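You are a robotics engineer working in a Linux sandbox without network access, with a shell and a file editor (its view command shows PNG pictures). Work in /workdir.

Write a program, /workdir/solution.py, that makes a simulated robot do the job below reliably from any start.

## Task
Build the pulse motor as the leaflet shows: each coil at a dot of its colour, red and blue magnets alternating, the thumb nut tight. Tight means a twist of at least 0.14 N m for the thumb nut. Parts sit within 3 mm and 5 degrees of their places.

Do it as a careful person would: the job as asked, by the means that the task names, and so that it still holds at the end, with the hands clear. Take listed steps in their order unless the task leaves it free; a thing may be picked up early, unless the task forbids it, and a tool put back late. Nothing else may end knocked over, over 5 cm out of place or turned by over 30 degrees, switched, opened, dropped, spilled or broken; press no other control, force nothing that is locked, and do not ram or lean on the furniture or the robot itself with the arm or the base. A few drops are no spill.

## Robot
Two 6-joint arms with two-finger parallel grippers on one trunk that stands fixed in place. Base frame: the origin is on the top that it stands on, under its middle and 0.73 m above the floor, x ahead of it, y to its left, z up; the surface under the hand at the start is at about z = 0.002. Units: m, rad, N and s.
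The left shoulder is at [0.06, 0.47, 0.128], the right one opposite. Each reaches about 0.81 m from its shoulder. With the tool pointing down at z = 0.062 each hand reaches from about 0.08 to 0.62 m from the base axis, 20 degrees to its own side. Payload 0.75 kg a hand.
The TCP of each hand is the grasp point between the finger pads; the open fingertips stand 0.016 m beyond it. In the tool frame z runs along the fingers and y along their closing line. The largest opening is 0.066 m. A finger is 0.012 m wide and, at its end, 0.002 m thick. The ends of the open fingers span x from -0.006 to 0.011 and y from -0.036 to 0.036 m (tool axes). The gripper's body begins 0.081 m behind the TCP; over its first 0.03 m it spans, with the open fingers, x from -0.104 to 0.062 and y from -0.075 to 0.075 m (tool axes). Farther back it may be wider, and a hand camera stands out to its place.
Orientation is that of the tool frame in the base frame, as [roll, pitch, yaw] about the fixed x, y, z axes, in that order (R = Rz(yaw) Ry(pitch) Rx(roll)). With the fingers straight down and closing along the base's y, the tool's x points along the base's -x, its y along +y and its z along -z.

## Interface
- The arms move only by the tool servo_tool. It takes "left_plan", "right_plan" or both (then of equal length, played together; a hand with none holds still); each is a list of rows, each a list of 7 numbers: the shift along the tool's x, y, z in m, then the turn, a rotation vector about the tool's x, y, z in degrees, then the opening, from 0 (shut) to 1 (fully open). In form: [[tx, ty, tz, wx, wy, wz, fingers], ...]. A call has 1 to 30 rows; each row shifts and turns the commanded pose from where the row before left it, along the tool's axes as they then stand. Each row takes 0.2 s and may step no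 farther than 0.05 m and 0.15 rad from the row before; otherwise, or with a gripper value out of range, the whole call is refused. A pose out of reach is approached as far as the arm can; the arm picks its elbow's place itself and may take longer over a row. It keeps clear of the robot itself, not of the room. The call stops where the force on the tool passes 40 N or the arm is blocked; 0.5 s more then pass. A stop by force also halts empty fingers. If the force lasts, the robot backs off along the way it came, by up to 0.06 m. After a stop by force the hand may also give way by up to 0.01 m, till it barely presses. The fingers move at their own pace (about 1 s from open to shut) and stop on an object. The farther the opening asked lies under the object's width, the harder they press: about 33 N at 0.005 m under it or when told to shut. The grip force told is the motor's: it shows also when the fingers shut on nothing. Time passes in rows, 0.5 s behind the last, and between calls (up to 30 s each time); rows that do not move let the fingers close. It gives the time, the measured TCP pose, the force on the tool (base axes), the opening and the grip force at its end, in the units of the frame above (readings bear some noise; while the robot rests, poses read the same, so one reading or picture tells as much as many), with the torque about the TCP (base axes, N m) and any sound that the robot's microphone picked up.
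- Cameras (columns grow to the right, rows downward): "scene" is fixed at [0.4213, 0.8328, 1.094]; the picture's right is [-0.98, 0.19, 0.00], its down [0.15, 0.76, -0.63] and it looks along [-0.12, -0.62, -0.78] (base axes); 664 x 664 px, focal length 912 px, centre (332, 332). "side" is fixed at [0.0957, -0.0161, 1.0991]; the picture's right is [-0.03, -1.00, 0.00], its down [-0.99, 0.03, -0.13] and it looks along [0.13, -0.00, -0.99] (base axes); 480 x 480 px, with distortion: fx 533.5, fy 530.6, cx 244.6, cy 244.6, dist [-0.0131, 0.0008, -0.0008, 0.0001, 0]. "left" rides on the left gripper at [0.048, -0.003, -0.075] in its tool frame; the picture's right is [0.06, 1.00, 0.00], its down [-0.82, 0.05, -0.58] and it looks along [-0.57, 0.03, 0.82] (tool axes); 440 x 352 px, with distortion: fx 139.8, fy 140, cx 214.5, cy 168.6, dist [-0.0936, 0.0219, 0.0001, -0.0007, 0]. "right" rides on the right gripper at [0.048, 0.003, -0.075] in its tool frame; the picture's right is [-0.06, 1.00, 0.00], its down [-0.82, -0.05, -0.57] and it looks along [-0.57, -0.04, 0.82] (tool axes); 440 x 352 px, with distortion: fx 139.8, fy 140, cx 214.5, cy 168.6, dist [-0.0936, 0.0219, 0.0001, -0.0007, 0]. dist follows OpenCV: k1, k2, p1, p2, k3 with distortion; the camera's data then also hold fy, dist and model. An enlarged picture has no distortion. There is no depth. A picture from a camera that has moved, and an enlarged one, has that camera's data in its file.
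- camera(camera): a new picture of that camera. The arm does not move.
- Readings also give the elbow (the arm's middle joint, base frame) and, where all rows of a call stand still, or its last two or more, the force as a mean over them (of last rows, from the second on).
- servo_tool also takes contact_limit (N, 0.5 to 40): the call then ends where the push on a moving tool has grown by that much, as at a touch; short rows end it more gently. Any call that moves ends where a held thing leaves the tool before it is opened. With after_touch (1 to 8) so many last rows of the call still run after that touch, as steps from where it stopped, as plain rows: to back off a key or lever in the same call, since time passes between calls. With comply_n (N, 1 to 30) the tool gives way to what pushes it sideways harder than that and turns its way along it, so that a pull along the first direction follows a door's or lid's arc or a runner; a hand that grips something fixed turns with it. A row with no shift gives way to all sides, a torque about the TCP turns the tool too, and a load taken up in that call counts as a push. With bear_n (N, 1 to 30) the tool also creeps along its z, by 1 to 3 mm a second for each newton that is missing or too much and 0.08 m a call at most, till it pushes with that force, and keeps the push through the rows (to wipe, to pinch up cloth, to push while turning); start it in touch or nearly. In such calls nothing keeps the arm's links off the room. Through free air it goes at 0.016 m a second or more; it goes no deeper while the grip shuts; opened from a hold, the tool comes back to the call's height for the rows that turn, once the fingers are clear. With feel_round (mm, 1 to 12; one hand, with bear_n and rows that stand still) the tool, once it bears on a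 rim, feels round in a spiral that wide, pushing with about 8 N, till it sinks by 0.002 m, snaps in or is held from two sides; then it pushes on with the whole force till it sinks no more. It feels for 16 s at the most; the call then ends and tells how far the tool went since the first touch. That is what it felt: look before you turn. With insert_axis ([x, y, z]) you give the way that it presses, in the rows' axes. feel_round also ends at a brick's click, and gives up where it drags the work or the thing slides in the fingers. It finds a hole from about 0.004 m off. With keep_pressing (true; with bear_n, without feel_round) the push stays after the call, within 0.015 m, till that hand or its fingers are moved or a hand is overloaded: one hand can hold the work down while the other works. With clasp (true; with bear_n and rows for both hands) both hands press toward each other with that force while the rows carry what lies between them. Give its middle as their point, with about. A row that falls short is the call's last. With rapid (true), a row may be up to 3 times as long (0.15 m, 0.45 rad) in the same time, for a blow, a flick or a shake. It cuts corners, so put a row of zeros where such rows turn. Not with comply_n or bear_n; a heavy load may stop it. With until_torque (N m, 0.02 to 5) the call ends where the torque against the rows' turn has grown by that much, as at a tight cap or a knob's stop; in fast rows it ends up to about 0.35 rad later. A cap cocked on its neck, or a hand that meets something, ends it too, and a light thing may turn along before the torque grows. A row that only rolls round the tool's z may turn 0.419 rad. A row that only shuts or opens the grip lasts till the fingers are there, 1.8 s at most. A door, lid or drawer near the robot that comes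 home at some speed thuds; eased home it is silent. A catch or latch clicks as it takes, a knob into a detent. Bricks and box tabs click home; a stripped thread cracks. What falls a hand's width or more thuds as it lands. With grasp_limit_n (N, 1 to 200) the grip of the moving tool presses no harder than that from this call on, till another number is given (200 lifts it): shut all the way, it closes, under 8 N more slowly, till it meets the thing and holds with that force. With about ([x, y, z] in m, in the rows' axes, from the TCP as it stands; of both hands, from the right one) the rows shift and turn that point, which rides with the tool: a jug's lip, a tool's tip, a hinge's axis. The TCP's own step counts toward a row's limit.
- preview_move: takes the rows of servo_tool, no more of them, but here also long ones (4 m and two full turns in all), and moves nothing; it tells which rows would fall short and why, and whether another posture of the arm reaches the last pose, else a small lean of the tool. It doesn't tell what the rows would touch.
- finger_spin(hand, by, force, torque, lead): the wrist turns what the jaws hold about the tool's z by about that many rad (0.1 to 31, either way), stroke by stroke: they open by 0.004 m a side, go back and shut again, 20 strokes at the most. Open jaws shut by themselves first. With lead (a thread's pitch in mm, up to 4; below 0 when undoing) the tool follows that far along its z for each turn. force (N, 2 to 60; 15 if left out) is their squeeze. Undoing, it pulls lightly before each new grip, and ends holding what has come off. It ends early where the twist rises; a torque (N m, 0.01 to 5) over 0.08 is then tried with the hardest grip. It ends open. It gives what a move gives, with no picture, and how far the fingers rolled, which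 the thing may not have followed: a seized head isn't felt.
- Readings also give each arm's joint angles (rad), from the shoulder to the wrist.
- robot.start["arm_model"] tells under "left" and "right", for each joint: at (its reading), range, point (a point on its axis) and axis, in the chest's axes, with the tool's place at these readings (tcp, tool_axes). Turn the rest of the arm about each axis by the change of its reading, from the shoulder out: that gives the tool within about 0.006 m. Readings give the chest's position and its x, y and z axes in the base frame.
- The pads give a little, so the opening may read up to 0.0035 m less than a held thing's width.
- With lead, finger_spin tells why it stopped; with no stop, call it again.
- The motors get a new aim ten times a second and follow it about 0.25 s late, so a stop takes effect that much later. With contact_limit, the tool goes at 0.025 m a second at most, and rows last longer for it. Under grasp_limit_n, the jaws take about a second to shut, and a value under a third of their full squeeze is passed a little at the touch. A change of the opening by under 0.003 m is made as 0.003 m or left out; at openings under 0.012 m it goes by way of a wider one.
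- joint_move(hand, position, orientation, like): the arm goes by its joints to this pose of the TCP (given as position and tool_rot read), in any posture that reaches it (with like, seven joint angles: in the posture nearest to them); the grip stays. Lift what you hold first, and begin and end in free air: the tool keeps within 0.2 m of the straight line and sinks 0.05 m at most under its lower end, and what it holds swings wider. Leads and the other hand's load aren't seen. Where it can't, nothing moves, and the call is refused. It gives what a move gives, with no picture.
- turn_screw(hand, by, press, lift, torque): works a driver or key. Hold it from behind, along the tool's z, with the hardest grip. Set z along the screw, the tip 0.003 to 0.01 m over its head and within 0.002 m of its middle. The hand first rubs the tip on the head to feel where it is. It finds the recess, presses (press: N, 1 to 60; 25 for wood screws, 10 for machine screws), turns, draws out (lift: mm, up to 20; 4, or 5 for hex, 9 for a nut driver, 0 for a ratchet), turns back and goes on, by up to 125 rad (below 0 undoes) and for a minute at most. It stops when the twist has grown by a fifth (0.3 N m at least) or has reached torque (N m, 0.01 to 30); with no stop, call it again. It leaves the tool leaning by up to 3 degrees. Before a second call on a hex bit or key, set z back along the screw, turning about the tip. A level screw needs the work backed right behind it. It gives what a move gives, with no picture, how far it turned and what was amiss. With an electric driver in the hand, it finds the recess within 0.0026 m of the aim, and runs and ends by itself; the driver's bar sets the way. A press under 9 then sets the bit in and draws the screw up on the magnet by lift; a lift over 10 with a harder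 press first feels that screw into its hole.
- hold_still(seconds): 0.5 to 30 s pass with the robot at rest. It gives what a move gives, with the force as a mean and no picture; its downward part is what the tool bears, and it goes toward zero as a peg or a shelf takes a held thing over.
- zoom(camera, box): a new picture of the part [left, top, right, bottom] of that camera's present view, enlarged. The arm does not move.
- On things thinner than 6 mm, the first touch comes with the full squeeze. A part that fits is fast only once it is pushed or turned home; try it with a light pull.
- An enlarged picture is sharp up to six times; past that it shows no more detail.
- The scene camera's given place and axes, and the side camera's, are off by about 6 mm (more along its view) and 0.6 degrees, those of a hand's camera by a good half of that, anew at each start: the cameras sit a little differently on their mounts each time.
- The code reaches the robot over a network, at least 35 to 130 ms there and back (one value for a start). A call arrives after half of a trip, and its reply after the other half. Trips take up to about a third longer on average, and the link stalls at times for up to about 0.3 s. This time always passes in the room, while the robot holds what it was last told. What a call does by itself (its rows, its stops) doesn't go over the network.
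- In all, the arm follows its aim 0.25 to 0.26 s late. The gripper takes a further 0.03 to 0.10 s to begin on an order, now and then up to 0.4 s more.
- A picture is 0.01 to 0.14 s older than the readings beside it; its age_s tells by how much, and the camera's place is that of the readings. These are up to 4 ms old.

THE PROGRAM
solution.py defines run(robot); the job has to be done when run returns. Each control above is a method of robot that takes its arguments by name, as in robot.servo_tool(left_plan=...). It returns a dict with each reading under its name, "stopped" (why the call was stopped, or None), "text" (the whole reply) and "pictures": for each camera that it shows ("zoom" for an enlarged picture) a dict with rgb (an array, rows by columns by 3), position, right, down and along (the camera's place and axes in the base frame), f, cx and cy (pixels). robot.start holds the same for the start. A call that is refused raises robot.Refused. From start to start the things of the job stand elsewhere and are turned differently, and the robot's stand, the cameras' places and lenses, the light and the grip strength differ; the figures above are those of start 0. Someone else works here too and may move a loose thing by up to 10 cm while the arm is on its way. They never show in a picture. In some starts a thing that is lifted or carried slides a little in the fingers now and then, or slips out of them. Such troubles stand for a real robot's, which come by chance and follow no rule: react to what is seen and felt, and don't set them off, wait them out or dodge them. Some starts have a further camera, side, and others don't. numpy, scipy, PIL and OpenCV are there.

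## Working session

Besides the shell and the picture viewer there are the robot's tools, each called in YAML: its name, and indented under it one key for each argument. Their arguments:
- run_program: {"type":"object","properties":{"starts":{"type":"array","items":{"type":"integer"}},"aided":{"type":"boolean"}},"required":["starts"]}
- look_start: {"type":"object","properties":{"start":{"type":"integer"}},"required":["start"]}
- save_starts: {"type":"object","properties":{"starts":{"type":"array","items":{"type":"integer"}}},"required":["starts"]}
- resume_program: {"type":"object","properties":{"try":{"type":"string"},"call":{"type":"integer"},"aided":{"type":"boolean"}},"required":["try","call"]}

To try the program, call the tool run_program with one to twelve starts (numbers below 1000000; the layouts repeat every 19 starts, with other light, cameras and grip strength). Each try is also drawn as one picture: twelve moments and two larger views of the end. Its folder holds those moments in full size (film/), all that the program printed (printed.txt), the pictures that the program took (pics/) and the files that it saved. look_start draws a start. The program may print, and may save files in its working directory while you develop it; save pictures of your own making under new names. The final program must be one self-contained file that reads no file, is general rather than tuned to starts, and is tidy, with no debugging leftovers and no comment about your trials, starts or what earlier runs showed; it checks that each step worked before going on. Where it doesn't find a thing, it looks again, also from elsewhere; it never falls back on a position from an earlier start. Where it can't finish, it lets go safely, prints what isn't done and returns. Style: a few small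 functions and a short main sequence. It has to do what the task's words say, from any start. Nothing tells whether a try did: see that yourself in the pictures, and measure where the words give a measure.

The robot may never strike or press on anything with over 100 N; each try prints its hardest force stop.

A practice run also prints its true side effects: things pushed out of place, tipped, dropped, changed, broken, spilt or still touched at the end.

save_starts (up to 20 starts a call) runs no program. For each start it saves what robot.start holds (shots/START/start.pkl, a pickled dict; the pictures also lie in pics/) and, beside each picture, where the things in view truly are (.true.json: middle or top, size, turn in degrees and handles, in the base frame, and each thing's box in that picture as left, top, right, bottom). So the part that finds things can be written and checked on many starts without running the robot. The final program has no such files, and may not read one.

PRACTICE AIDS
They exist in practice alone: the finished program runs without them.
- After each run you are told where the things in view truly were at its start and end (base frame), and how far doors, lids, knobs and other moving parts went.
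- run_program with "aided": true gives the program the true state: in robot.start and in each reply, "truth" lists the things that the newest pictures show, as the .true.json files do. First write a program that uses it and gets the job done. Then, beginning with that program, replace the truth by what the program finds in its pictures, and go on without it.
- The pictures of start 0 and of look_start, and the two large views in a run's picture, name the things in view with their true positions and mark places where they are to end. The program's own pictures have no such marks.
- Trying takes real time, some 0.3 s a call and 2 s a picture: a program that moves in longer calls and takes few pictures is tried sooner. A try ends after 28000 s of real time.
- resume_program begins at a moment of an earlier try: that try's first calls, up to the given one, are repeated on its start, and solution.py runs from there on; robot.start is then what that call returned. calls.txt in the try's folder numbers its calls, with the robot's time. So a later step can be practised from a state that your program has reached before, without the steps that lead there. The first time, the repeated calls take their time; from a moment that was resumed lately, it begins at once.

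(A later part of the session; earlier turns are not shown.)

run_program:
  starts: [22,30,35,38,39,40,41,42,44,47]

```text
start 22: the program ran to its end; ended at 768 s after 505 calls; force stops 0; side effects: none; picture: runs/022_start22/film.png
truly, at the start (base frame, m): stator base middle [0.326, 0.006, 0.047], turned -90.0 degrees; yellow stator coil middle [0.116, 0.044, 0.011], turned 58.0 degrees; green stator coil middle [0.255, 0.217, 0.013], turned -24.0 degrees; white stator coil middle [0.438, 0.154, 0.013], turned -6.0 degrees; yellow stator coil middle [0.387, 0.235, 0.013], turned -11.0 degrees; green stator coil middle [0.083, 0.234, 0.011], turned 102.0 degrees; white stator coil middle [0.195, 0.11, 0.012], turned 125.0 degrees; brass spacer middle [0.53, 0.275, 0.013], turned 167.0 degrees; magnet rotor middle [0.415, -0.234, 0.016], turned 24.0 degrees; red magnet plug middle [0.186, -0.255, 0.012], turned 20.0 degrees; blue magnet plug middle [0.29, -0.232, 0.014], turned 34.0 degrees; red magnet plug middle [0.473, -0.056, 0.014], turned 3.0 degrees; blue magnet plug middle [0.285, -0.102, 0.014], turned 25.0 degrees; thrust collar middle [0.349, 0.15, 0.007], turned -135.0 degrees; thumb nut middle [0.432, 0.308, 0.011], turned 172.0 degrees; leaflet middle [0.624, -0.06, 0.133], turned -92.0 degrees
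truly, at the end (base frame, m): stator base middle [0.324, 0.003, 0.047], turned -88.0 degrees; yellow stator coil middle [0.334, -0.045, 0.029], turned -50.0 degrees; green stator coil middle [0.374, -0.02, 0.029], turned 19.0 degrees; white stator coil middle [0.372, 0.028, 0.029], turned 36.0 degrees; yellow stator coil middle [0.329, 0.051, 0.029], turned -139.0 degrees; green stator coil middle [0.29, 0.025, 0.029], turned 13.0 degrees; white stator coil middle [0.291, -0.023, 0.029], turned 177.0 degrees; brass spacer middle [0.331, 0.002, 0.031], turned 138.0 degrees; magnet rotor middle [0.332, 0.003, 0.058], turned -88.0 degrees; red magnet plug middle [0.334, -0.045, 0.059], turned 34.0 degrees; blue magnet plug middle [0.284, 0.001, 0.059], turned 56.0 degrees; red magnet plug middle [0.33, 0.051, 0.059], turned 11.0 degrees; blue magnet plug middle [0.38, 0.005, 0.059], turned 30.0 degrees; thrust collar middle [0.331, 0.003, 0.077], turned -74.0 degrees; thumb nut middle [0.332, 0.003, 0.091], turned -138.0 degrees; voltmeter middle [0.303, 0.448, 0.014], turned -86.0 degrees
The motor is built.
calls 505 pics 158 sim t 767.8 real 1327 in calls 1011

start 30: the program ran to its end; ended at 974 s after 585 calls; force stops 0; side effects: none; picture: runs/022_start30/film.png
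truly, at the start (base frame, m): stator base middle [0.321, -0.126, 0.047], turned -3.0 degrees; yellow stator coil middle [0.182, 0.056, 0.013], turned -64.0 degrees; green stator coil middle [0.252, 0.183, 0.013], turned 61.0 degrees; white stator coil middle [0.388, 0.035, 0.013], turned -88.0 degrees; yellow stator coil middle [0.433, 0.114, 0.013], turned 92.0 degrees; green stator coil middle [0.116, 0.024, 0.011], turned 97.0 degrees; white stator coil middle [0.249, 0.101, 0.013], turned 19.0 degrees; brass spacer middle [0.399, 0.181, 0.015], turned 4.0 degrees; magnet rotor middle [0.279, -0.408, 0.016], turned 148.0 degrees; red magnet plug middle [0.115, -0.243, 0.012], turned -49.0 degrees; blue magnet plug middle [0.223, -0.242, 0.014], turned 89.0 degrees; red magnet plug middle [0.125, -0.068, 0.012], turned 109.0 degrees; blue magnet plug middle [0.075, -0.176, 0.012], turned -66.0 degrees; thrust collar middle [0.203, 0.284, 0.007], turned 123.0 degrees; thumb nut middle [0.346, 0.205, 0.011], turned 75.0 degrees; leaflet middle [0.579, -0.059, 0.133], turned -90.0 degrees
truly, at the end (base frame, m): stator base middle [0.32, -0.123, 0.047], turned -5.0 degrees; yellow stator coil middle [0.368, -0.12, 0.029], turned -108.0 degrees; green stator coil middle [0.293, -0.156, 0.029], turned 134.0 degrees; white stator coil middle [0.341, -0.159, 0.029], turned -53.0 degrees; yellow stator coil middle [0.273, -0.111, 0.029], turned 53.0 degrees; green stator coil middle [0.348, -0.076, 0.029], turned 134.0 degrees; white stator coil middle [0.301, -0.072, 0.029], turned -76.0 degrees; brass spacer middle [0.321, -0.116, 0.031], turned -1.0 degrees; magnet rotor middle [0.321, -0.116, 0.058], turned -175.0 degrees; red magnet plug middle [0.326, -0.164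, 0.059], turned -35.0 degrees; blue magnet plug middle [0.273, -0.12, 0.059], turned 84.0 degrees; red magnet plug middle [0.317, -0.068, 0.059], turned 84.0 degrees; blue magnet plug middle [0.369, -0.112, 0.059], turned -101.0 degrees; thrust collar middle [0.321, -0.115, 0.077], turned 59.0 degrees; thumb nut middle [0.321, -0.116, 0.091], turned -170.0 degrees; fuse cartridge middle [0.37, 0.398, 0.018], turned -90.0 degrees
Mishap: the green coil is not where it was.
Mishap: the collar cannot get there in this hold.
Mishap: the collar cannot get there in this hold.
Mishap: the collar cannot get there in this hold.
The motor is built.
calls 585 pics 172 sim t 973.6 real 1669 in calls 1296

start 35: the program ran to its end; ended at 917 s after 569 calls; force stops 0; side effects: none; picture: runs/022_start35/film.png
truly, at the start (base frame, m): stator base middle [0.369, -0.024, 0.047], turned -93.0 degrees; yellow stator coil middle [0.233, 0.134, 0.013], turned -4.0 degrees; green stator coil middle [0.271, 0.229, 0.013], turned 156.0 degrees; white stator coil middle [0.465, 0.138, 0.013], turned -76.0 degrees; yellow stator coil middle [0.364, 0.281, 0.013], turned -141.0 degrees; green stator coil middle [0.156, 0.163, 0.011], turned 158.0 degrees; white stator coil middle [0.334, 0.181, 0.013], turned 154.0 degrees; brass spacer middle [0.141, 0.04, 0.013], turned -169.0 degrees; magnet rotor middle [0.406, -0.242, 0.016], turned -2.0 degrees; red magnet plug middle [0.246, -0.074, 0.014], turned 66.0 degrees; blue magnet plug middle [0.177, -0.037, 0.012], turned 133.0 degrees; red magnet plug middle [0.303, -0.163, 0.014], turned 179.0 degrees; blue magnet plug middle [0.255, -0.196, 0.014], turned 54.0 degrees; thrust collar middle [0.578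, 0.251, 0.005], turned 152.0 degrees; thumb nut middle [0.455, 0.201, 0.011], turned 151.0 degrees; terminal nut middle [0.335, 0.38, 0.011], turned -90.0 degrees
truly, at the end (base frame, m): stator base middle [0.369, -0.023, 0.047], turned -94.0 degrees; yellow stator coil middle [0.373, -0.072, 0.029], turned 11.0 degrees; green stator coil middle [0.336, 0.003, 0.029], turned -155.0 degrees; white stator coil middle [0.333, -0.044, 0.029], turned -60.0 degrees; yellow stator coil middle [0.379, 0.025, 0.029], turned 55.0 degrees; green stator coil middle [0.416, -0.05, 0.029], turned -166.0 degrees; white stator coil middle [0.419, -0.002, 0.029], turned -80.0 degrees; brass spacer middle [0.376, -0.024, 0.031], turned 173.0 degrees; magnet rotor middle [0.376, -0.023, 0.058], turned -75.0 degrees; red magnet plug middle [0.33, -0.035, 0.059], turned 41.0 degrees; blue magnet plug middle [0.363, 0.023, 0.059], turned 125.0 degrees; red magnet plug middle [0.422, -0.01, 0.059], turned -166.0 degrees; blue magnet plug middle [0.388, -0.069, 0.059], turned -80.0 degrees; thrust collar middle [0.376, -0.023, 0.077], turned 143.0 degrees; thumb nut middle [0.376, -0.023, 0.091], turned -109.0 degrees; bleed resistor middle [0.363, 0.448, 0.013], turned -95.0 degrees
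Mishap: the spacer is not where it was.
The motor is built.
calls 569 pics 165 sim t 917.0 real 1559 in calls 1190

start 38: the program ran to its end; ended at 1061 s after 629 calls; force stops 0; side effects: none; picture: runs/022_start38/film.png
truly, at the start (base frame, m): stator base middle [0.347, -0.007, 0.047], turned -91.0 degrees; yellow stator coil middle [0.215, 0.14, 0.013], turned -104.0 degrees; green stator coil middle [0.42, 0.232, 0.013], turned -43.0 degrees; white stator coil middle [0.411, 0.169, 0.013], turned 103.0 degrees; yellow stator coil middle [0.482, 0.143, 0.013], turned -179.0 degrees; green stator coil middle [0.149, 0.142, 0.011], turned 130.0 degrees; white stator coil middle [0.299, 0.173, 0.013], turned 121.0 degrees; brass spacer middle [0.19, 0.086, 0.013], turned -140.0 degrees; magnet rotor middle [0.392, -0.325, 0.016], turned -177.0 degrees; red magnet plug middle [0.163, -0.167, 0.012], turned -126.0 degrees; blue magnet plug middle [0.437, -0.118, 0.014], turned -173.0 degrees; red magnet plug middle [0.224, -0.082, 0.014], turned -14.0 degrees; blue magnet plug middle [0.165, -0.306, 0.012], turned -143.0 degrees; thrust collar middle [0.194, 0.322, 0.005], turned 96.0 degrees; thumb nut middle [0.386, 0.296, 0.011], turned -42.0 degrees; leaflet middle [0.62, 0.007, 0.133], turned -90.0 degrees
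truly, at the end (base frame, m): stator base middle [0.347, -0.007, 0.047], turned -92.0 degrees; yellow stator coil middle [0.354, -0.055, 0.029], turned 44.0 degrees; green stator coil middle [0.314, 0.018, 0.029], turned 174.0 degrees; white stator coil middle [0.313, -0.03, 0.029], turned 119.0 degrees; yellow stator coil middle [0.356, 0.042, 0.029], turned -93.0 degrees; green stator coil middle [0.397, -0.032, 0.029], turned -152.0 degrees; white stator coil middle [0.398, 0.016, 0.029], turned -141.0 degrees; brass spacer middle [0.354, -0.007, 0.031], turned -163.0 degrees; magnet rotor middle [0.355, -0.007, 0.058], turned 131.0 degrees; red magnet plug middle [0.386, -0.043, 0.059], turned -136.0 degrees; blue magnet plug middle [0.391, 0.024, 0.059], turned -159.0 degrees; red magnet plug middle [0.323, 0.029, 0.059], turned -46.0 degrees; blue magnet plug middle [0.318, -0.039, 0.059], turned 128.0 degrees; thrust collar middle [0.355, -0.007, 0.077], turned -163.0 degrees; thumb nut middle [0.355, -0.007, 0.091], turned -155.0 degrees; bleed resistor middle [0.363, 0.448, 0.013], turned -95.0 degrees
Mishap: the left arm stopped: stopped in row 21 (left hand): the held thing left the tool; the commanded pose is now the measured one.
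Mishap: the fingers do not get down beside the thumb nut.
The motor is built.
calls 629 pics 175 sim t 1061.3 real 1752 in calls 1379

start 39: the program ran to its end; ended at 885 s after 541 calls; force stops 0; side effects: none; picture: runs/022_start39/film.png
truly, at the start (base frame, m): stator base middle [0.372, -0.061, 0.047], turned 178.0 degrees; yellow stator coil middle [0.214, 0.046, 0.013], turned 81.0 degrees; green stator coil middle [0.309, 0.25, 0.013], turned -124.0 degrees; white stator coil middle [0.411, 0.099, 0.013], turned -142.0 degrees; yellow stator coil middle [0.386, 0.224, 0.013], turned 117.0 degrees; green stator coil middle [0.245, 0.206, 0.013], turned 95.0 degrees; white stator coil middle [0.293, 0.114, 0.013], turned -103.0 degrees; brass spacer middle [0.132, 0.222, 0.013], turned -69.0 degrees; magnet rotor middle [0.251, -0.296, 0.016], turned 22.0 degrees; red magnet plug middle [0.116, -0.007, 0.012], turned 79.0 degrees; blue magnet plug middle [0.029, -0.141, 0.012], turned -56.0 degrees; red magnet plug middle [0.242, -0.126, 0.014], turned -134.0 degrees; blue magnet plug middle [0.152, -0.088, 0.013], turned 26.0 degrees; thrust collar middle [0.17, 0.292, 0.007], turned 74.0 degrees; thumb nut middle [0.408, 0.316, 0.011], turned 148.0 degrees; leaflet middle [0.569, 0.01, 0.133], turned -90.0 degrees
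truly, at the end (base frame, m): stator base middle [0.372, -0.06, 0.047], turned 177.0 degrees; yellow stator coil middle [0.323, -0.064, 0.029], turned 37.0 degrees; green stator coil middle [0.345, -0.107, 0.029], turned 52.0 degrees; white stator coil middle [0.35, -0.025, 0.029], turned -135.0 degrees; yellow stator coil middle [0.42, -0.07, 0.029], turned 23.0 degrees; green stator coil middle [0.397, -0.027, 0.029], turned 103.0 degrees; white stator coil middle [0.393, -0.11, 0.029], turned -25.0 degrees; brass spacer middle [0.372, -0.067, 0.031], turned 9.0 degrees; magnet rotor middle [0.371, -0.067, 0.058], turned 27.0 degrees; red magnet plug middle [0.328, -0.088, 0.059], turned 57.0 degrees; blue magnet plug middle [0.392, -0.11, 0.059], turned -100.0 degrees; red magnet plug middle [0.414, -0.045, 0.059], turned -146.0 degrees; blue magnet plug middle [0.35, -0.024, 0.059], turned 3.0 degrees; thrust collar middle [0.372, -0.068, 0.077], turned -87.0 degrees; thumb nut middle [0.371, -0.067, 0.091], turned -115.0 degrees; fuse cartridge middle [0.37, 0.448, 0.018], turned -90.0 degrees
Mishap: the green coil does not slide on.
The motor is built.
calls 541 pics 154 sim t 884.5 real 1432 in calls 1120

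start 40: the program ran to its end; ended at 851 s after 524 calls; force stops 0; side effects: none; picture: runs/022_start40/film.png
truly, at the start (base frame, m): stator base middle [0.336, -0.076, 0.047], turned -84.0 degrees; yellow stator coil middle [0.137, -0.038, 0.011], turned -48.0 degrees; green stator coil middle [0.35, 0.162, 0.013], turned -172.0 degrees; white stator coil middle [0.476, 0.093, 0.013], turned -53.0 degrees; yellow stator coil middle [0.489, 0.173, 0.013], turned -180.0 degrees; green stator coil middle [0.205, 0.127, 0.013], turned -24.0 degrees; white stator coil middle [0.361, 0.082, 0.013], turned -50.0 degrees; brass spacer middle [0.27, 0.07, 0.015], turned 75.0 degrees; magnet rotor middle [0.342, -0.287, 0.016], turned -79.0 degrees; red magnet plug middle [0.465, -0.048, 0.014], turned -165.0 degrees; blue magnet plug middle [0.15, -0.282, 0.012], turned 170.0 degrees; red magnet plug middle [0.187, 0.025, 0.012], turned -135.0 degrees; blue magnet plug middle [0.157, -0.106, 0.012], turned 90.0 degrees; thrust collar middle [0.226, 0.195, 0.007], turned -61.0 degrees; thumb nut middle [0.383, 0.221, 0.011], turned 33.0 degrees; terminal nut middle [0.335, 0.33, 0.011], turned -90.0 degrees
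truly, at the end (base frame, m): stator base middle [0.336, -0.076, 0.047], turned -84.0 degrees; yellow stator coil middle [0.349, -0.122, 0.029], turned -72.0 degrees; green stator coil middle [0.3, -0.055, 0.029], turned -146.0 degrees; white stator coil middle [0.306, -0.103, 0.029], turned -87.0 degrees; yellow stator coil middle [0.339, -0.028, 0.029], turned 97.0 degrees; green stator coil middle [0.388, -0.094, 0.029], turned 52.0 degrees; white stator coil middle [0.382, -0.047, 0.029], turned 77.0 degrees; brass spacer middle [0.344, -0.075, 0.031], turned 71.0 degrees; magnet rotor middle [0.344, -0.075, 0.058], turned -55.0 degrees; red magnet plug middle [0.304, -0.102, 0.059], turned -160.0 degrees; blue magnet plug middle [0.371, -0.114, 0.059], turned 156.0 degrees; red magnet plug middle [0.383, -0.047, 0.059], turned -160.0 degrees; blue magnet plug middle [0.316, -0.035, 0.059], turned 76.0 degrees; thrust collar middle [0.344, -0.075, 0.077], turned -75.0 degrees; thumb nut middle [0.344, -0.075, 0.091], turned 149.0 degrees; bleed resistor middle [0.363, 0.398, 0.013], turned -95.0 degrees
The motor is built.
calls 524 pics 164 sim t 850.7 real 1390 in calls 1060

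start 41: the program ran to its end; ended at 752 s after 494 calls; force stops 0; side effects: none; picture: runs/022_start41/film.png
truly, at the start (base frame, m): stator base middle [0.326, 0.006, 0.047], turned -90.0 degrees; yellow stator coil middle [0.116, 0.044, 0.011], turned 58.0 degrees; green stator coil middle [0.255, 0.217, 0.013], turned -24.0 degrees; white stator coil middle [0.438, 0.154, 0.013], turned -6.0 degrees; yellow stator coil middle [0.387, 0.235, 0.013], turned -11.0 degrees; green stator coil middle [0.083, 0.234, 0.011], turned 102.0 degrees; white stator coil middle [0.195, 0.11, 0.012], turned 125.0 degrees; brass spacer middle [0.53, 0.275, 0.013], turned 167.0 degrees; magnet rotor middle [0.415, -0.234, 0.016], turned 24.0 degrees; red magnet plug middle [0.186, -0.256, 0.012], turned 20.0 degrees; blue magnet plug middle [0.29, -0.232, 0.014], turned 34.0 degrees; red magnet plug middle [0.473, -0.056, 0.014], turned 3.0 degrees; blue magnet plug middle [0.285, -0.102, 0.014], turned 25.0 degrees; thrust collar middle [0.349, 0.15, 0.007], turned -135.0 degrees; thumb nut middle [0.432, 0.308, 0.011], turned 172.0 degrees; leaflet middle [0.624, -0.06, 0.133], turned -92.0 degrees
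truly, at the end (base frame, m): stator base middle [0.327, 0.005, 0.047], turned -92.0 degrees; yellow stator coil middle [0.334, -0.043, 0.029], turned -54.0 degrees; green stator coil middle [0.375, -0.021, 0.029], turned 14.0 degrees; white stator coil middle [0.378, 0.027, 0.029], turned 32.0 degrees; yellow stator coil middle [0.337, 0.053, 0.029], turned -144.0 degrees; green stator coil middle [0.294, 0.03, 0.029], turned 10.0 degrees; white stator coil middle [0.292, -0.018, 0.029], turned 173.0 degrees; brass spacer middle [0.334, 0.005, 0.031], turned 125.0 degrees; magnet rotor middle [0.335, 0.005, 0.058], turned -90.0 degrees; red magnet plug middle [0.335, -0.043, 0.059], turned 9.0 degrees; blue magnet plug middle [0.383, 0.005, 0.059], turned 56.0 degrees; red magnet plug middle [0.335, 0.053, 0.059], turned 22.0 degrees; blue magnet plug middle [0.288, 0.005, 0.059], turned 35.0 degrees; thrust collar middle [0.335, 0.005, 0.077], turned -64.0 degrees; thumb nut middle [0.335, 0.005, 0.091], turned -145.0 degrees; voltmeter middle [0.303, 0.448, 0.014], turned -86.0 degrees
The motor is built.
calls 494 pics 159 sim t 752.3 real 1329 in calls 1042

start 42: the program ran to its end; ended at 866 s after 548 calls; force stops 0; side effects: none; picture: runs/022_start42/film.png
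truly, at the start (base frame, m): stator base middle [0.341, -0.055, 0.047], turned -99.0 degrees; yellow stator coil middle [0.148, 0.089, 0.012], turned -73.0 degrees; green stator coil middle [0.275, 0.212, 0.013], turned -48.0 degrees; white stator coil middle [0.43, 0.095, 0.013], turned 1.0 degrees; yellow stator coil middle [0.417, 0.18, 0.013], turned 33.0 degrees; green stator coil middle [0.137, 0.163, 0.011], turned -90.0 degrees; white stator coil middle [0.374, 0.108, 0.013], turned 159.0 degrees; brass spacer middle [0.252, 0.282, 0.014], turned 70.0 degrees; magnet rotor middle [0.307, -0.279, 0.016], turned -111.0 degrees; red magnet plug middle [0.063, -0.139, 0.012], turned -11.0 degrees; blue magnet plug middle [0.423, -0.247, 0.014], turned -160.0 degrees; red magnet plug middle [0.163, 0.017, 0.014], turned -110.0 degrees; blue magnet plug middle [0.175, -0.153, 0.014], turned 161.0 degrees; thrust collar middle [0.085, 0.265, 0.005], turned -154.0 degrees; thumb nut middle [0.419, 0.264, 0.011], turned 91.0 degrees; leaflet middle [0.582, -0.053, 0.133], turned -89.0 degrees
truly, at the end (base frame, m): stator base middle [0.34, -0.052, 0.047], turned -102.0 degrees; yellow stator coil middle [0.337, -0.1, 0.029], turned -95.0 degrees; green stator coil middle [0.311, -0.022, 0.029], turned -10.0 degrees; white stator coil middle [0.302, -0.068, 0.029], turned -31.0 degrees; yellow stator coil middle [0.357, -0.007, 0.029], turned 40.0 degrees; green stator coil middle [0.382, -0.086, 0.029], turned -12.0 degrees; white stator coil middle [0.393, -0.039, 0.029], turned 114.0 degrees; brass spacer middle [0.347, -0.053, 0.031], turned 117.0 degrees; magnet rotor middle [0.347, -0.054, 0.058], turned -95.0 degrees; red magnet plug middle [0.343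, -0.102, 0.059], turned -57.0 degrees; blue magnet plug middle [0.394, -0.058, 0.059], turned -75.0 degrees; red magnet plug middle [0.35, -0.007, 0.059], turned -125.0 degrees; blue magnet plug middle [0.299, -0.05, 0.059], turned 147.0 degrees; thrust collar middle [0.347, -0.054, 0.077], turned 62.0 degrees; thumb nut middle [0.347, -0.054, 0.091], turned -151.0 degrees; fuse cartridge middle [0.37, 0.398, 0.018], turned -90.0 degrees
The motor is built.
calls 548 pics 167 sim t 866.2 real 1476 in calls 1119

start 44: the program ran to its end; ended at 809 s after 549 calls; force stops 0; side effects: none; picture: runs/022_start44/film.png
truly, at the start (base frame, m): stator base middle [0.281, -0.053, 0.047], turned -92.0 degrees; yellow stator coil middle [0.11, -0.032, 0.011], turned 53.0 degrees; green stator coil middle [0.223, 0.097, 0.013], turned -5.0 degrees; white stator coil middle [0.41, 0.073, 0.013], turned -10.0 degrees; yellow stator coil middle [0.435, 0.157, 0.013], turned -85.0 degrees; green stator coil middle [0.299, 0.192, 0.013], turned -117.0 degrees; white stator coil middle [0.296, 0.102, 0.013], turned -146.0 degrees; brass spacer middle [0.503, 0.296, 0.013], turned -130.0 degrees; magnet rotor middle [0.094, -0.167, 0.015], turned -92.0 degrees; red magnet plug middle [0.436, 0.005, 0.014], turned 67.0 degrees; blue magnet plug middle [0.252, -0.298, 0.014], turned 132.0 degrees; red magnet plug middle [0.142, 0.088, 0.012], turned 126.0 degrees; blue magnet plug middle [0.429, -0.1, 0.014], turned -96.0 degrees; thrust collar middle [0.4, 0.219, 0.007], turned -150.0 degrees; thumb nut middle [0.453, 0.283, 0.011], turned -10.0 degrees; leaflet middle [0.582, -0.027, 0.133], turned -89.0 degrees
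truly, at the end (base frame, m): stator base middle [0.28, -0.051, 0.047], turned -93.0 degrees; yellow stator coil middle [0.286, -0.099, 0.029], turned 18.0 degrees; green stator coil middle [0.328, -0.077, 0.029], turned 32.0 degrees; white stator coil middle [0.331, -0.03, 0.029], turned 87.0 degrees; yellow stator coil middle [0.29, -0.004, 0.029], turned 122.0 degrees; green stator coil middle [0.247, -0.026, 0.029], turned -81.0 degrees; white stator coil middle [0.245, -0.073, 0.029], turned -179.0 degrees; brass spacer middle [0.288, -0.052, 0.031], turned -154.0 degrees; magnet rotor middle [0.288, -0.051, 0.058], turned -120.0 degrees; red magnet plug middle [0.246, -0.027, 0.059], turned 78.0 degrees; blue magnet plug middle [0.264, -0.093, 0.059], turned 158.0 degrees; red magnet plug middle [0.33, -0.075, 0.059], turned 104.0 degrees; blue magnet plug middle [0.312, -0.01, 0.059], turned -88.0 degrees; thrust collar middle [0.288, -0.052, 0.077], turned -180.0 degrees; thumb nut middle [0.288, -0.051, 0.091], turned 95.0 degrees; fuse cartridge middle [0.37, 0.398, 0.018], turned -90.0 degrees
The motor is built.
calls 549 pics 170 sim t 809.1 real 1370 in calls 1057

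start 47: the program ran to its end; ended at 908 s after 555 calls; force stops 0; side effects: none; picture: runs/022_start47/film.png
truly, at the start (base frame, m): stator base middle [0.345, 0.022, 0.047], turned -86.0 degrees; yellow stator coil middle [0.151, 0.087, 0.013], turned 78.0 degrees; green stator coil middle [0.16, 0.291, 0.013], turned -27.0 degrees; white stator coil middle [0.351, 0.214, 0.013], turned 96.0 degrees; yellow stator coil middle [0.388, 0.277, 0.013], turned -91.0 degrees; green stator coil middle [0.151, 0.158, 0.013], turned 44.0 degrees; white stator coil middle [0.263, 0.204, 0.013], turned -6.0 degrees; brass spacer middle [0.212, 0.366, 0.015], turned -10.0 degrees; magnet rotor middle [0.409, -0.318, 0.016], turned 160.0 degrees; red magnet plug middle [0.178, -0.078, 0.014], turned -103.0 degrees; blue magnet plug middle [0.243, -0.132, 0.014], turned 60.0 degrees; red magnet plug middle [0.2, -0.206, 0.014], turned -36.0 degrees; blue magnet plug middle [0.352, -0.126, 0.014], turned -55.0 degrees; thrust collar middle [0.332, 0.138, 0.007], turned -84.0 degrees; thumb nut middle [0.221, 0.272, 0.011], turned 12.0 degrees; terminal nut middle [0.285, 0.38, 0.011], turned -90.0 degrees
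truly, at the end (base frame, m): stator base middle [0.344, 0.02, 0.047], turned -85.0 degrees; yellow stator coil middle [0.355, -0.026, 0.029], turned -36.0 degrees; green stator coil middle [0.308, 0.041, 0.029], turned 149.0 degrees; white stator coil middle [0.39, 0.048, 0.029], turned 141.0 degrees; yellow stator coil middle [0.347, 0.068, 0.029], turned -46.0 degrees; green stator coil middle [0.394, 0.0, 0.029], turned -71.0 degrees; white stator coil middle [0.312, -0.007, 0.029], turned 27.0 degrees; brass spacer middle [0.351, 0.021, 0.031], turned 36.0 degrees; magnet rotor middle [0.351, 0.021, 0.058], turned -150.0 degrees; red magnet plug middle [0.327, 0.063, 0.059], turned -33.0 degrees; blue magnet plug middle [0.393, 0.046, 0.059], turned 70.0 degrees; red magnet plug middle [0.376, -0.02, 0.059], turned 33.0 degrees; blue magnet plug middle [0.31, -0.002, 0.059], turned 57.0 degrees; thrust collar middle [0.351, 0.021, 0.077], turned -34.0 degrees; thumb nut middle [0.351, 0.021, 0.091], turned 108.0 degrees; fuse cartridge middle [0.37, 0.448, 0.018], turned -90.0 degrees
Mishap: the left arm stopped: stopped in row 5 (left hand): the held thing left the tool; the commanded pose is now the measured one.
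The motor is built.
calls 555 pics 167 sim t 908.3 real 1587 in calls 1198
```

```bash
cd /workdir && ls && cat build.sh && wc -l src/*.py && grep -h twist runs/022_*/log.txt | tail -40
```

```text
ana1.py
ana10.py
ana11.py
ana12.py
ana13.py
ana14.py
ana2.py
ana3.py
ana4.py
ana5.py
ana6.py
ana7.py
ana8.py
ana9.py
bench_fit.py
build.sh
cal5.pkl
dev.py
ds.pkl
ds.py
ds2.pkl
ds2.py
ed.py
explib.py
hooks.py
ins.py
keep
kin.py
kin5.pkl
lay.py
mkres.py
mont.py
pics
q2.npy
q2.py
runs
rz.py
sh.py
shots
solution.py
src
start0
t_fit.py
t_geo.py
t_lie.py
t_plan.py
v
vis0.py
x.py
x_body.py
x_drop.py
x_nut.py
x_press.py
x_res.py
#!/bin/bash
# build.sh dev [extra.py] | final
cd /workdir
if [ "$1" = final ]; then cat src/*.py | grep -v '#D$' > solution.py; else cat src/*.py hooks.py $2 > solution.py; fi
python3 -c "import solution"
   68 src/a_geom.py
  161 src/b_parts.py
  174 src/c_vision.py
  197 src/d_arm.py
   85 src/e_bench.py
  228 src/f_find.py
  291 src/g_hands.py
   93 src/h_main.py
 1297 total
  twist 0.25
  twist 0.18
  twist 0.22
  twist 0.08
  twist 0.16
  twist 0.20
  twist 0.16
  twist 0.14
  twist 0.12
  twist 0.17
  twist 0.15
  twist 0.27
  twist 0.26
  twist 0.25
  twist 0.26
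  twist 0.20
  twist 0.23
  twist 0.26
  twist 0.21
  twist 0.24
```

```bash
cd /workdir && cat src/a_geom.py src/b_parts.py src/c_vision.py
```

```text
"""Builds the pulse motor. Lengths are in mm, angles in rad, poses are 4 x 4 matrices."""
from contextlib import suppress
from dataclasses import dataclass, field, replace
from itertools import cycle

import cv2
import numpy as np
from numpy.linalg import inv, norm
from scipy.optimize import least_squares
from scipy.spatial.distance import cdist
from scipy.spatial.transform import Rotation


class Trouble(Exception):
    """A step did not work out."""


# ---------------------------------------------------------------- poses

def pose(shift=(0, 0, 0), turn=(0, 0, 0)):
    T = np.eye(4)
    T[:3, :3], T[:3, 3] = cv2.Rodrigues(np.array(turn, float))[0], shift
    return T


def twist(T):
    """The shift and the rotation vector of a pose."""
    return np.r_[T[:3, 3], Rotation.from_matrix(T[:3, :3]).as_rotvec()]


def up(height):
    return pose((0, 0, height))


def about_y(angle):
    return pose(turn=(0, angle, 0))


def about_z(angle):
    return pose(turn=(0, 0, angle))


def apply(T, points):
    return np.asarray(points, float) @ T[:3, :3].T + T[:3, 3]


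def tilt(T):
    return np.arccos(np.clip(T[2, 2], -1, 1))


def level(T):
    """The upright pose at the same place and with the same heading."""
    return pose(T[:3, 3], (0, 0, np.arctan2(T[1, 0] - T[0, 1], T[0, 0] + T[1, 1])))


def steadied(T, slope):
    """A measured pose, taken as upright if it slopes less than that."""
    return level(T) if tilt(T) < slope else T


def circle(count):
    angles = np.arange(count) * 2 * np.pi / count
    return np.c_[np.cos(angles), np.sin(angles)]


def around(T, radius, foot, top):
    """Points on a cylinder about a pose's z."""
    return apply(T, [(x, y, z) for x, y in radius * circle(16) for z in (foot, top)])


# ---------------------------------------------------------------- the kit

COLOURS = {  # lowest and highest hue, saturation and brightness
    "red": ((-20, 0.22, 0.2), (16, 1, 1)), "orange": ((10, 0.3, 0.35), (42, 1, 1)),
    "brass": ((20, 0.2, 0.2), (64, 1, 1)), "yellow": ((39, 0.22, 0.4), (70, 1, 1)),
    "green": ((95, 0.2, 0.2), (158, 1, 1)), "blue": ((204, 0.25, 0.12), (255, 1, 1)),
    "purple": ((258, 0.13, 0.15), (330, 1, 1)), "white": ((-30, 0, 0.55), (330, 0.24, 1)),
    "grey": ((-30, 0, 0.15), (330, 0.3, 1)), "glare": ((-30, 0, 0.8), (330, 0.25, 1))}


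@dataclass(eq=False)
class Shape:
    """A kind of thing, in a frame of its own at the middle of its foot."""
    name: str
    rings: list                                 # level circular edges: x, y, radius, z
    drums: list                                 # solid upright cylinders: x, y, radius, foot, top
    marks: list                                 # coloured spots: x, y, z, colour
    lines: list = field(default_factory=list)   # straight edges
    repeat: float = 0                           # the turn after which it looks the same; 0 if round
    grip: tuple = None                          # its width between the fingers, and their tips' height

    @property
    def radius(self):
        return max(np.hypot(x, y) + radius for x, y, radius, _, _ in self.drums)

    @property
    def height(self):
        return max(drum[-1] for drum in self.drums)

    @property
    def flip(self):
        return pose((0, 0, self.height), (0, np.pi, 0))

    def distance(self, points):
        x, y, z = np.moveaxis(points, -1, 0)
        return np.min([np.maximum(np.hypot(x - a, y - b) - radius, np.maximum(foot - z, z - top))
                       for a, b, radius, foot, top in self.drums], axis=0)

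    def width(self, held):
        """Its size between the fingers when it has that pose in the tool's frame."""
        return self.height if abs(held[1, 2]) > 0.7 else self.grip[0]

    def resting(self, place, slope=0.0, heading=0.0):
        """Its pose when it rests on a place with its axis sloping that far from the vertical."""
        lift = self.radius * np.sin(slope) + self.height / 2 * np.cos(slope)
        return pose(place) @ up(lift) @ about_z(heading) @ about_y(slope) @ up(-self.height / 2)

    def joined(self, other, place):
        """This shape with another one standing on it."""
        x, y, z = place
        return replace(self, rings=self.rings + [np.add(ring, (x, y, 0, z)) for ring in other.rings],
                       drums=self.drums + [np.add(drum, (x, y, 0, z, z)) for drum in other.drums],
                       marks=self.marks + [(*np.add(mark[:3], place), mark[3]) for mark in other.marks[:8:2]],
                       repeat=2 * np.pi)


class Board(Shape):
    """The leaflet: its foot edge runs along y, and it leans back along x."""

    def distance(self, points):
        x, y, z = np.moveaxis(points, -1, 0)
        return np.max([0.5 * z - 0.866 * x, abs(y) - 210, z - 265], axis=0) - 10


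class Wheel(Shape):
    """The rotor: it is open between its rim, hub, cups and spokes."""

    def distance(self, points):
        across, along = np.moveaxis(np.sort(abs(points[..., :2])), -1, 0)
        out = np.hypot(across, along)
        window = np.min([59 - out, out - 15, np.hypot(across, along - 48) - 13.8, across - 7], axis=0)
        return np.maximum(super().distance(points), window)


def at(centres, *items):
    return [(*centre, *item) for centre in centres for item in items]


def round_part(name, colour, rings, drums, tips, face=None):
    radius, _, top = drums[0]
    marks = at(0.75 * radius * circle(8), (top, face or colour)) + at(radius * circle(12), (0.55 * top, colour))
    return Shape(name, at(AXIS, *rings), at(AXIS, *drums), marks, grip=(2 * radius, tips))


AXIS, PEGS, DOTS, CUPS = [(0, 0)], 48 * circle(6), 71.5 * circle(6), 48 * circle(4)
TERMINALS = [(-15, -86), (0, -86), (15, -86)]
DOT_COLOURS = ["yellow", "green", "white"] * 2
PLATE, PEG_TOP, SHAFT_TOP, CUP_FLOOR, CUP_TOP = 16, 38, 89, 3, 12

BASE = Shape("base",
             at(AXIS, (77.8, PLATE), (78.9, 14.8), (3, SHAFT_TOP)) + at(DOTS, (5.2, PLATE))
             + at(PEGS, (5.05, 36), (3.4, PEG_TOP)) + at(TERMINALS, (3.7, 22)),
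             at(AXIS, (78.9, 2, 14.8), (4.2, PLATE, 86), (3, 86, SHAFT_TOP)) + at(PEGS, (5.05, PLATE, 36))
             + at(TERMINALS, (9.5, 17, 20)),
             [(*dot, PLATE, colour) for dot, colour in zip(DOTS, DOT_COLOURS)]
             + at([(-8, -81), (8, -81)], (20, "orange")), repeat=2 * np.pi)
SHAFT_END = Shape("shaft", at(AXIS, (3, 19)), at(AXIS, (4.2, 0, 16), (3, 16, 19)), [])
ROTOR = Wheel("rotor",
              at(AXIS, (4.4, 28), (11.1, 28), (15, 27.5), (59, 6.8), (64, 6.4)) + at(CUPS, (10.4, 10.9), (13.8, 11.5)),
              at(AXIS, (15, 6.4, 27.5), (64, 0, 6.4)) + at(CUPS, (13.8, 6.4, 10.9)),
              at(13 * circle(8), (28, "grey")), repeat=np.pi / 2, grip=(30, 11))
SPACER = round_part("spacer", "brass", [(4.4, 26), (9, 25.5), (9, 0.5), (4.4, 0)], [(9, 0.5, 25.5)], 9,
                    "brass or glare")
COLLAR = round_part("collar", "orange", [(4.4, 10), (11, 9.5), (11, 0.5), (4.4, 0)], [(11, 0.5, 9.5)], 2)
NUT = round_part("thumb nut", "purple", [(4.3, 18), (13.5, 17.5), (13.5, 5.5), (9, 0.5), (4.3, 0)],
                 [(13.5, 5.5, 17.5), (9, 0.5, 5.5)], 5)
COILS = {colour: round_part(colour + " coil", colour, [(5.4, 22), (17, 22), (17, 19.5), (17, 2.5), (17, 0), (5.4, 0)],
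                            [(17, 19.5, 22), (17, 0, 2.5), (16.3, 2.5, 19.5)], 6) for colour in DOT_COLOURS}
MAGNETS = {colour: round_part(colour + " magnet", colour, [(9, 24), (10, 23), (10, 1), (9, 0), (7.5, 0)],
                              [(10, 1, 23), (9, 0, 1)], 12) for colour in ("red", "blue")}
LEAFLET = Board("leaflet", [], [], [(2, y, 4, "white") for y in range(-200, 201, 25)],
                [[(0, y, 0), (0, y + 30, 0)] for y in range(-210, 210, 30)]
                + [[(0.577 * z, y, z), (0.577 * (z + 30), y, z + 30)] for y in (-210, 210) for z in range(0, 240, 30)],
                repeat=2 * np.pi)
STANDS = Shape("robot", [], [(0, 0, 55, 0, 110), (-25, 0, 35, 0, 200), (-60, 0, 40, 0, 500),
                             (60, 470, 105, 0, 25), (60, -470, 105, 0, 25), (60, 470, 65, 0, 160),
                             (60, -470, 65, 0, 160)], [])


@dataclass(eq=False)
class Thing:
    shape: Shape
    pose: np.ndarray

    @property
    def middle(self):
        return apply(self.pose, (0, 0, self.shape.height / 2))

    @property
    def hull(self):
        return around(self.pose, self.shape.radius, 0, self.shape.height)

    @property
    def low(self):
        return self.hull[:, 2].min()

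    def distance(self, points):
        return self.shape.distance(apply(inv(self.pose), points))

    def drums_over(self, height):
        """Points round as much of each of its slim drums as lies above a height."""
        hulls = [around(self.pose @ pose((x, y, 0)), *size) for x, y, *size in self.shape.drums if size[0] < 40]
        return [np.maximum(hull, (-np.inf, -np.inf, height)) for hull in hulls if hull[:, 2].max() > height]


@dataclass(eq=False)
class Seat:
    """Where a part belongs on the base or rotor, and how high above that it meets its peg, cup or shaft."""
    shape: Shape
    place: tuple
    mouth: float


SEATS = [Seat(SPACER, (0, 0, PLATE), SHAFT_TOP - PLATE),
         *[Seat(COILS[colour], (*peg, PLATE), PEG_TOP - PLATE) for peg, colour in zip(PEGS, DOT_COLOURS)],
         Seat(ROTOR, (0, 0, PLATE + 26), SHAFT_TOP - PLATE - 26),
         *[Seat(MAGNETS["red"], (*cup, CUP_FLOOR), CUP_TOP - CUP_FLOOR) for cup in CUPS[0::2]],
         *[Seat(MAGNETS["blue"], (*cup, CUP_FLOOR), CUP_TOP - CUP_FLOOR) for cup in CUPS[1::2]],
         Seat(COLLAR, (0, 0, 28), 19), Seat(NUT, (0, 0, 38), 9)]


# ---------------------------------------------------------------- measuring shapes in pictures

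USUAL_SPREAD = (5, 5, 5, 0.1, 0.1, 0.1)


class View:
    """An undistorted picture with its camera's pose. Screens are the point sets of things that block it."""

    def __init__(self, picture, camera, screens=()):
        self.camera, self.f, self.tints = camera, picture["f"], {}
        self.centre = np.float32([picture["cx"], picture["cy"]]) - 0.5
        rgb = cv2.GaussianBlur(np.float32(picture["rgb"] / 255), (0, 0), 0.8)
        self.lab, self.hsv = cv2.cvtColor(rgb, cv2.COLOR_RGB2Lab), cv2.cvtColor(rgb, cv2.COLOR_RGB2HSV)
        self.hsv[..., 0] = (self.hsv[..., 0] + 30) % 360 - 30
        self.open = np.pad(np.ones(np.subtract(rgb.shape[:2], 6), np.float32), 3)
        for points in screens:
            cv2.fillConvexPoly(self.open, cv2.convexHull(np.int32(self.pixels(points))), 0)

    def pixels(self, points, shifts=None):
        """Where points show; with shifts, once for each shift of them."""
        local = apply(inv(self.camera), points)
        if shifts is not None:
            local = np.float32(local) + np.float32(shifts @ self.camera[:3, :3])[:, None]
        return local[..., :2] * (self.f / np.maximum(local[..., 2:], 1)) + self.centre

    def has(self, colour):
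        """Per pixel, whether it has that colour."""
        if colour not in self.tints:
            self.tints[colour] = self.open * np.any([((self.hsv >= low) & (self.hsv <= np.add(high, 1e-3))).all(2)
                                                     for low, high in map(COLOURS.get, colour.split(" or "))], axis=0)
        return self.tints[colour]


def sample(image, uv, border=cv2.BORDER_CONSTANT):
    return cv2.remap(image, np.float32(uv), None, cv2.INTER_LINEAR, borderMode=border) if uv.size else uv[..., 0]


def hidden(points, eye, drums):
    """Which of the points lie behind one of the upright cylinders."""
    result, ray = np.zeros(len(points), bool), eye - points + 1e-9
    for x, y, radius, foot, top in drums:
        ends = np.sort(np.clip((np.array([[foot + 0.1], [top - 0.1]]) - points[:, 2]) / ray[:, 2], 0, 1), axis=0)
        start = points[:, :2] - (x, y)
        nearest = np.clip(-(start * ray[:, :2]).sum(1) / (ray[:, :2] ** 2).sum(1), *ends)
        result |= (ends[1] > ends[0]) & (norm(start + nearest[:, None] * ray[:, :2], axis=1) < radius - 0.1)
    return result


def outline(view, shape, T, step=1.5):
    """The edge points of a shape at pose T that face the camera: in its own frame, as pixels, and their normals."""
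    eye, lines, pieces = apply(inv(T), view.camera[:3, 3]), list(shape.lines), []
    for x, y, radius, z in shape.rings:
        c, s = circle(int(18 * radius ** 0.5 / step)).T
        pieces.append(np.c_[x + radius * c, y + radius * s, z + 0 * c, -s, c, 0 * c])
    for x, y, radius, foot, top in shape.drums:
        distance = np.hypot(eye[0] - x, eye[1] - y)
        for side in (1, -1) if distance > 1.5 * radius and top - foot > 4 else ():
            angle = np.arctan2(eye[1] - y, eye[0] - x) + side * np.arccos(radius / distance)
            lines.append([(x + radius * np.cos(angle), y + radius * np.sin(angle), z) for z in (foot, top)])
    for a, b in np.array(lines, float):
        along = np.linspace(a, b, 2 + int(4 * norm(b - a) ** 0.5 / step))[1:-1]
        pieces.append(np.c_[along, 0 * along + (b - a) / norm(b - a)])
    points, tangents = np.hsplit(np.vstack(pieces), 2)
    seen = ~hidden(points, eye, shape.drums)
    points, tangents = points[seen], tangents[seen]
    uv = view.pixels(apply(T, points))
    ahead = view.pixels(apply(T, points + 0.01 * tangents)) - uv
    return points, uv, ahead[:, ::-1] * (-1, 1) / (norm(ahead, axis=1, keepdims=True) + 1e-12)


def edge_field(lab):
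    """Per pixel, the doubled direction of the colour gradient, of length near 1 on a clear edge."""
    gx, gy = cv2.Sobel(lab, -1, 1, 0) / 8, cv2.Sobel(lab, -1, 0, 1) / 8
    xx, yy, xy = (gx * gx).sum(2), (gy * gy).sum(2), (gx * gy).sum(2)
    return cv2.GaussianBlur(np.dstack([xx - yy, 2 * xy]) / (xx + yy + 9)[..., None], (0, 0), 0.7)


def colour_share(view, shape, T, shifts=np.zeros((1, 3))):
    """For each shift of the shape, the share of its visible marks that show their colour."""
    spots = np.array([mark[:3] for mark in shape.marks], float)
    facing = np.flatnonzero(~hidden(spots, apply(inv(T), view.camera[:3, 3]), shape.drums))
    uv = view.pixels(apply(T, spots), shifts)
    right, seen = np.zeros((2, len(shifts), 1))
    for i in facing:
        right += sample(view.has(shape.marks[i][3]), uv[:, i:i + 1])
        seen += sample(view.open, uv[:, i:i + 1])
    return (right / np.maximum(seen, 3))[:, 0]


def search(view, shape, guesses, span):
    """Shifts the guesses about level; gives the places where colours and edges suit the shape, the best first."""
    step = min(0.5 + span / 40, max(1.5, span / 85))
    scale = np.clip(1.3 * norm(view.camera[:3, 3] - guesses[0][:3, 3]) / (view.f * step), 0.1, 1)
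    edges = edge_field(cv2.resize(view.lab, None, fx=scale, fy=scale, interpolation=cv2.INTER_AREA))
    grid, hits = np.mgrid[-span:span:step, -span:span:step, 0:1].reshape(3, -1).T, []
    for T in guesses:
        share = colour_share(view, shape, T, grid)
        shifts, share = grid[share > min(0.35, span / 100)], share[share > min(0.35, span / 100)]
        if len(shifts):
            points, _, normals = outline(view, shape, T, 2.5)
            uv = view.pixels(apply(T, points), shifts)
            seen, doubled = sample(view.open, uv), np.c_[normals[:, 0] ** 2 - normals[:, 1] ** 2, 2 * normals.prod(1)]
            met = np.einsum("spk,pk,sp->s", sample(edges, (uv + 0.5) * scale - 0.5), np.float32(doubled), seen)
            scores = met / np.maximum(seen.sum(1), 0.6 * len(points)) * (0.5 + 0.5 * share)
            while len(scores) and scores.max() > 0.1:
                best = shifts[scores.argmax()]
                hits.append((scores.max(), pose(best) @ T))
                apart = (norm(shifts - best, axis=1) > 8) & (scores > 0.1)
                shifts, scores = shifts[apart], scores[apart]
    return [T for _, T in sorted(hits, key=lambda hit: -hit[0])]


def nearest_edges(view, uv, normals, reach):
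    """For each pixel, the edge found along its normal and how clear that is, from 0 to 1."""
    steps = np.arange(-reach - 1.5, reach + 1.6, 0.5)
    across, along = uv[:, None] + steps[:, None] * normals[:, None], normals[:, None, ::-1] * (1, -1)
    profile = sum(sample(view.lab, across + side * along, cv2.BORDER_REPLICATE) for side in (-1.5, 0, 1.5))
    slope, steps = norm(profile[:, 2:] - profile[:, :-2], axis=2) / 3, steps[2:-2]
    before, here, after = slope[:, :-2], slope[:, 1:-1], slope[:, 2:]
    peak = (here >= before) & (here > after) & (here > 1)
    best = np.arange(len(uv)), (peak * np.sqrt(here) * np.exp(-(steps / reach) ** 2)).argmax(1)
    before, here, after = before[best], here[best], after[best]
    offset = steps[best[1]] + 0.25 * np.clip((before - after) / (before - 2 * here + after - 1e-6), -1, 1)
    return uv + offset[:, None] * normals, peak[best] * here ** 2 / (here ** 2 + 9)


def refine(view, shape, guess, spread, reaches=(10, 8, 6, 4, 3, 2, 2)):
    """Fits the pose to the edges, within about spread of the guess; also gives the share of edges met."""
    T, prior = guess, np.diag(1 / np.array([*spread[:5], spread[5] if shape.repeat else 1e-4]) ** 2)
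    for reach in reaches:
        points, uv, normals = outline(view, shape, T)
        seen = sample(view.open, uv[None])[0] > 0.9
        if seen.sum() < max(25, 0.2 * len(seen)):
            return T, 0.0
        points, uv, normals = points[seen], uv[seen], normals[seen]
        edges, clear = nearest_edges(view, uv, normals, reach)
        slopes = 1e4 * np.array([((view.pixels(apply(T @ pose(e[:3], e[3:]), points)) - uv) * normals).sum(1)
                                 for e in 1e-4 * np.eye(6)])
        for _ in range(5):
            miss = ((edges - view.pixels(apply(T, points))) * normals).sum(1)
            weighted = slopes * clear / (1 + (miss / (0.35 * reach)) ** 2) ** 2
            change = np.linalg.solve(weighted @ slopes.T + prior, weighted @ miss + prior @ twist(inv(T) @ guess))
            T = T @ pose(change[:3], change[3:])
    crowding = (cdist(uv, uv) < 2 * view.f / norm(T[:3, 3] - view.camera[:3, 3])).sum(1)
    return T, np.average((abs(miss) < 1.2) & (clear > 0.2), weights=1 / crowding)


def tipped(shape, T):
    """A pose, and the same tipped a little to all sides about the shape's top."""
    return [T @ pose((0, 0, shape.height), (x, y, 0)) @ up(-shape.height) for x, y in [(0, 0), *0.11 * circle(6)]]


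def best_fit(view, shape, guesses, span, spread=USUAL_SPREAD):
    """The pose near the guesses, the first by choice, that suits the picture best, and the share of edges met."""
    def merit(fit):
        return fit[1] + 0.2 * colour_share(view, shape, fit[0])[0] - 0.02 * norm(twist(inv(guesses[0]) @ fit[0])[3:])

    def best(starts):
        return max([refine(view, shape, start, spread) for start in starts], key=merit)

    if shape.repeat:
        T, quality = best(guesses[:1] + search(view, shape, guesses, span)[:5])
    else:
        starts = search(view, shape, [T for guess in guesses for T in tipped(shape, guess)], span)
        before, (T, quality) = 0, best(guesses[:1] + starts[:10])
        while quality > before + 0.02:
            ray = T[:3, 3] - view.camera[:3, 3]
            before, (T, quality) = quality, best(tipped(shape, T) + [pose(far * ray) @ T for far in (-0.03, 0.03)])
        sunk = min(0, Thing(shape, T).low + 2) / (view.camera - T)[2, 3]
        T = pose(max(sunk, -0.06) * (T - view.camera)[:3, 3]) @ T  # a chamfer makes a part look farther away
    view.note(shape, guesses[0], T, quality)  #D
    return T, quality
```

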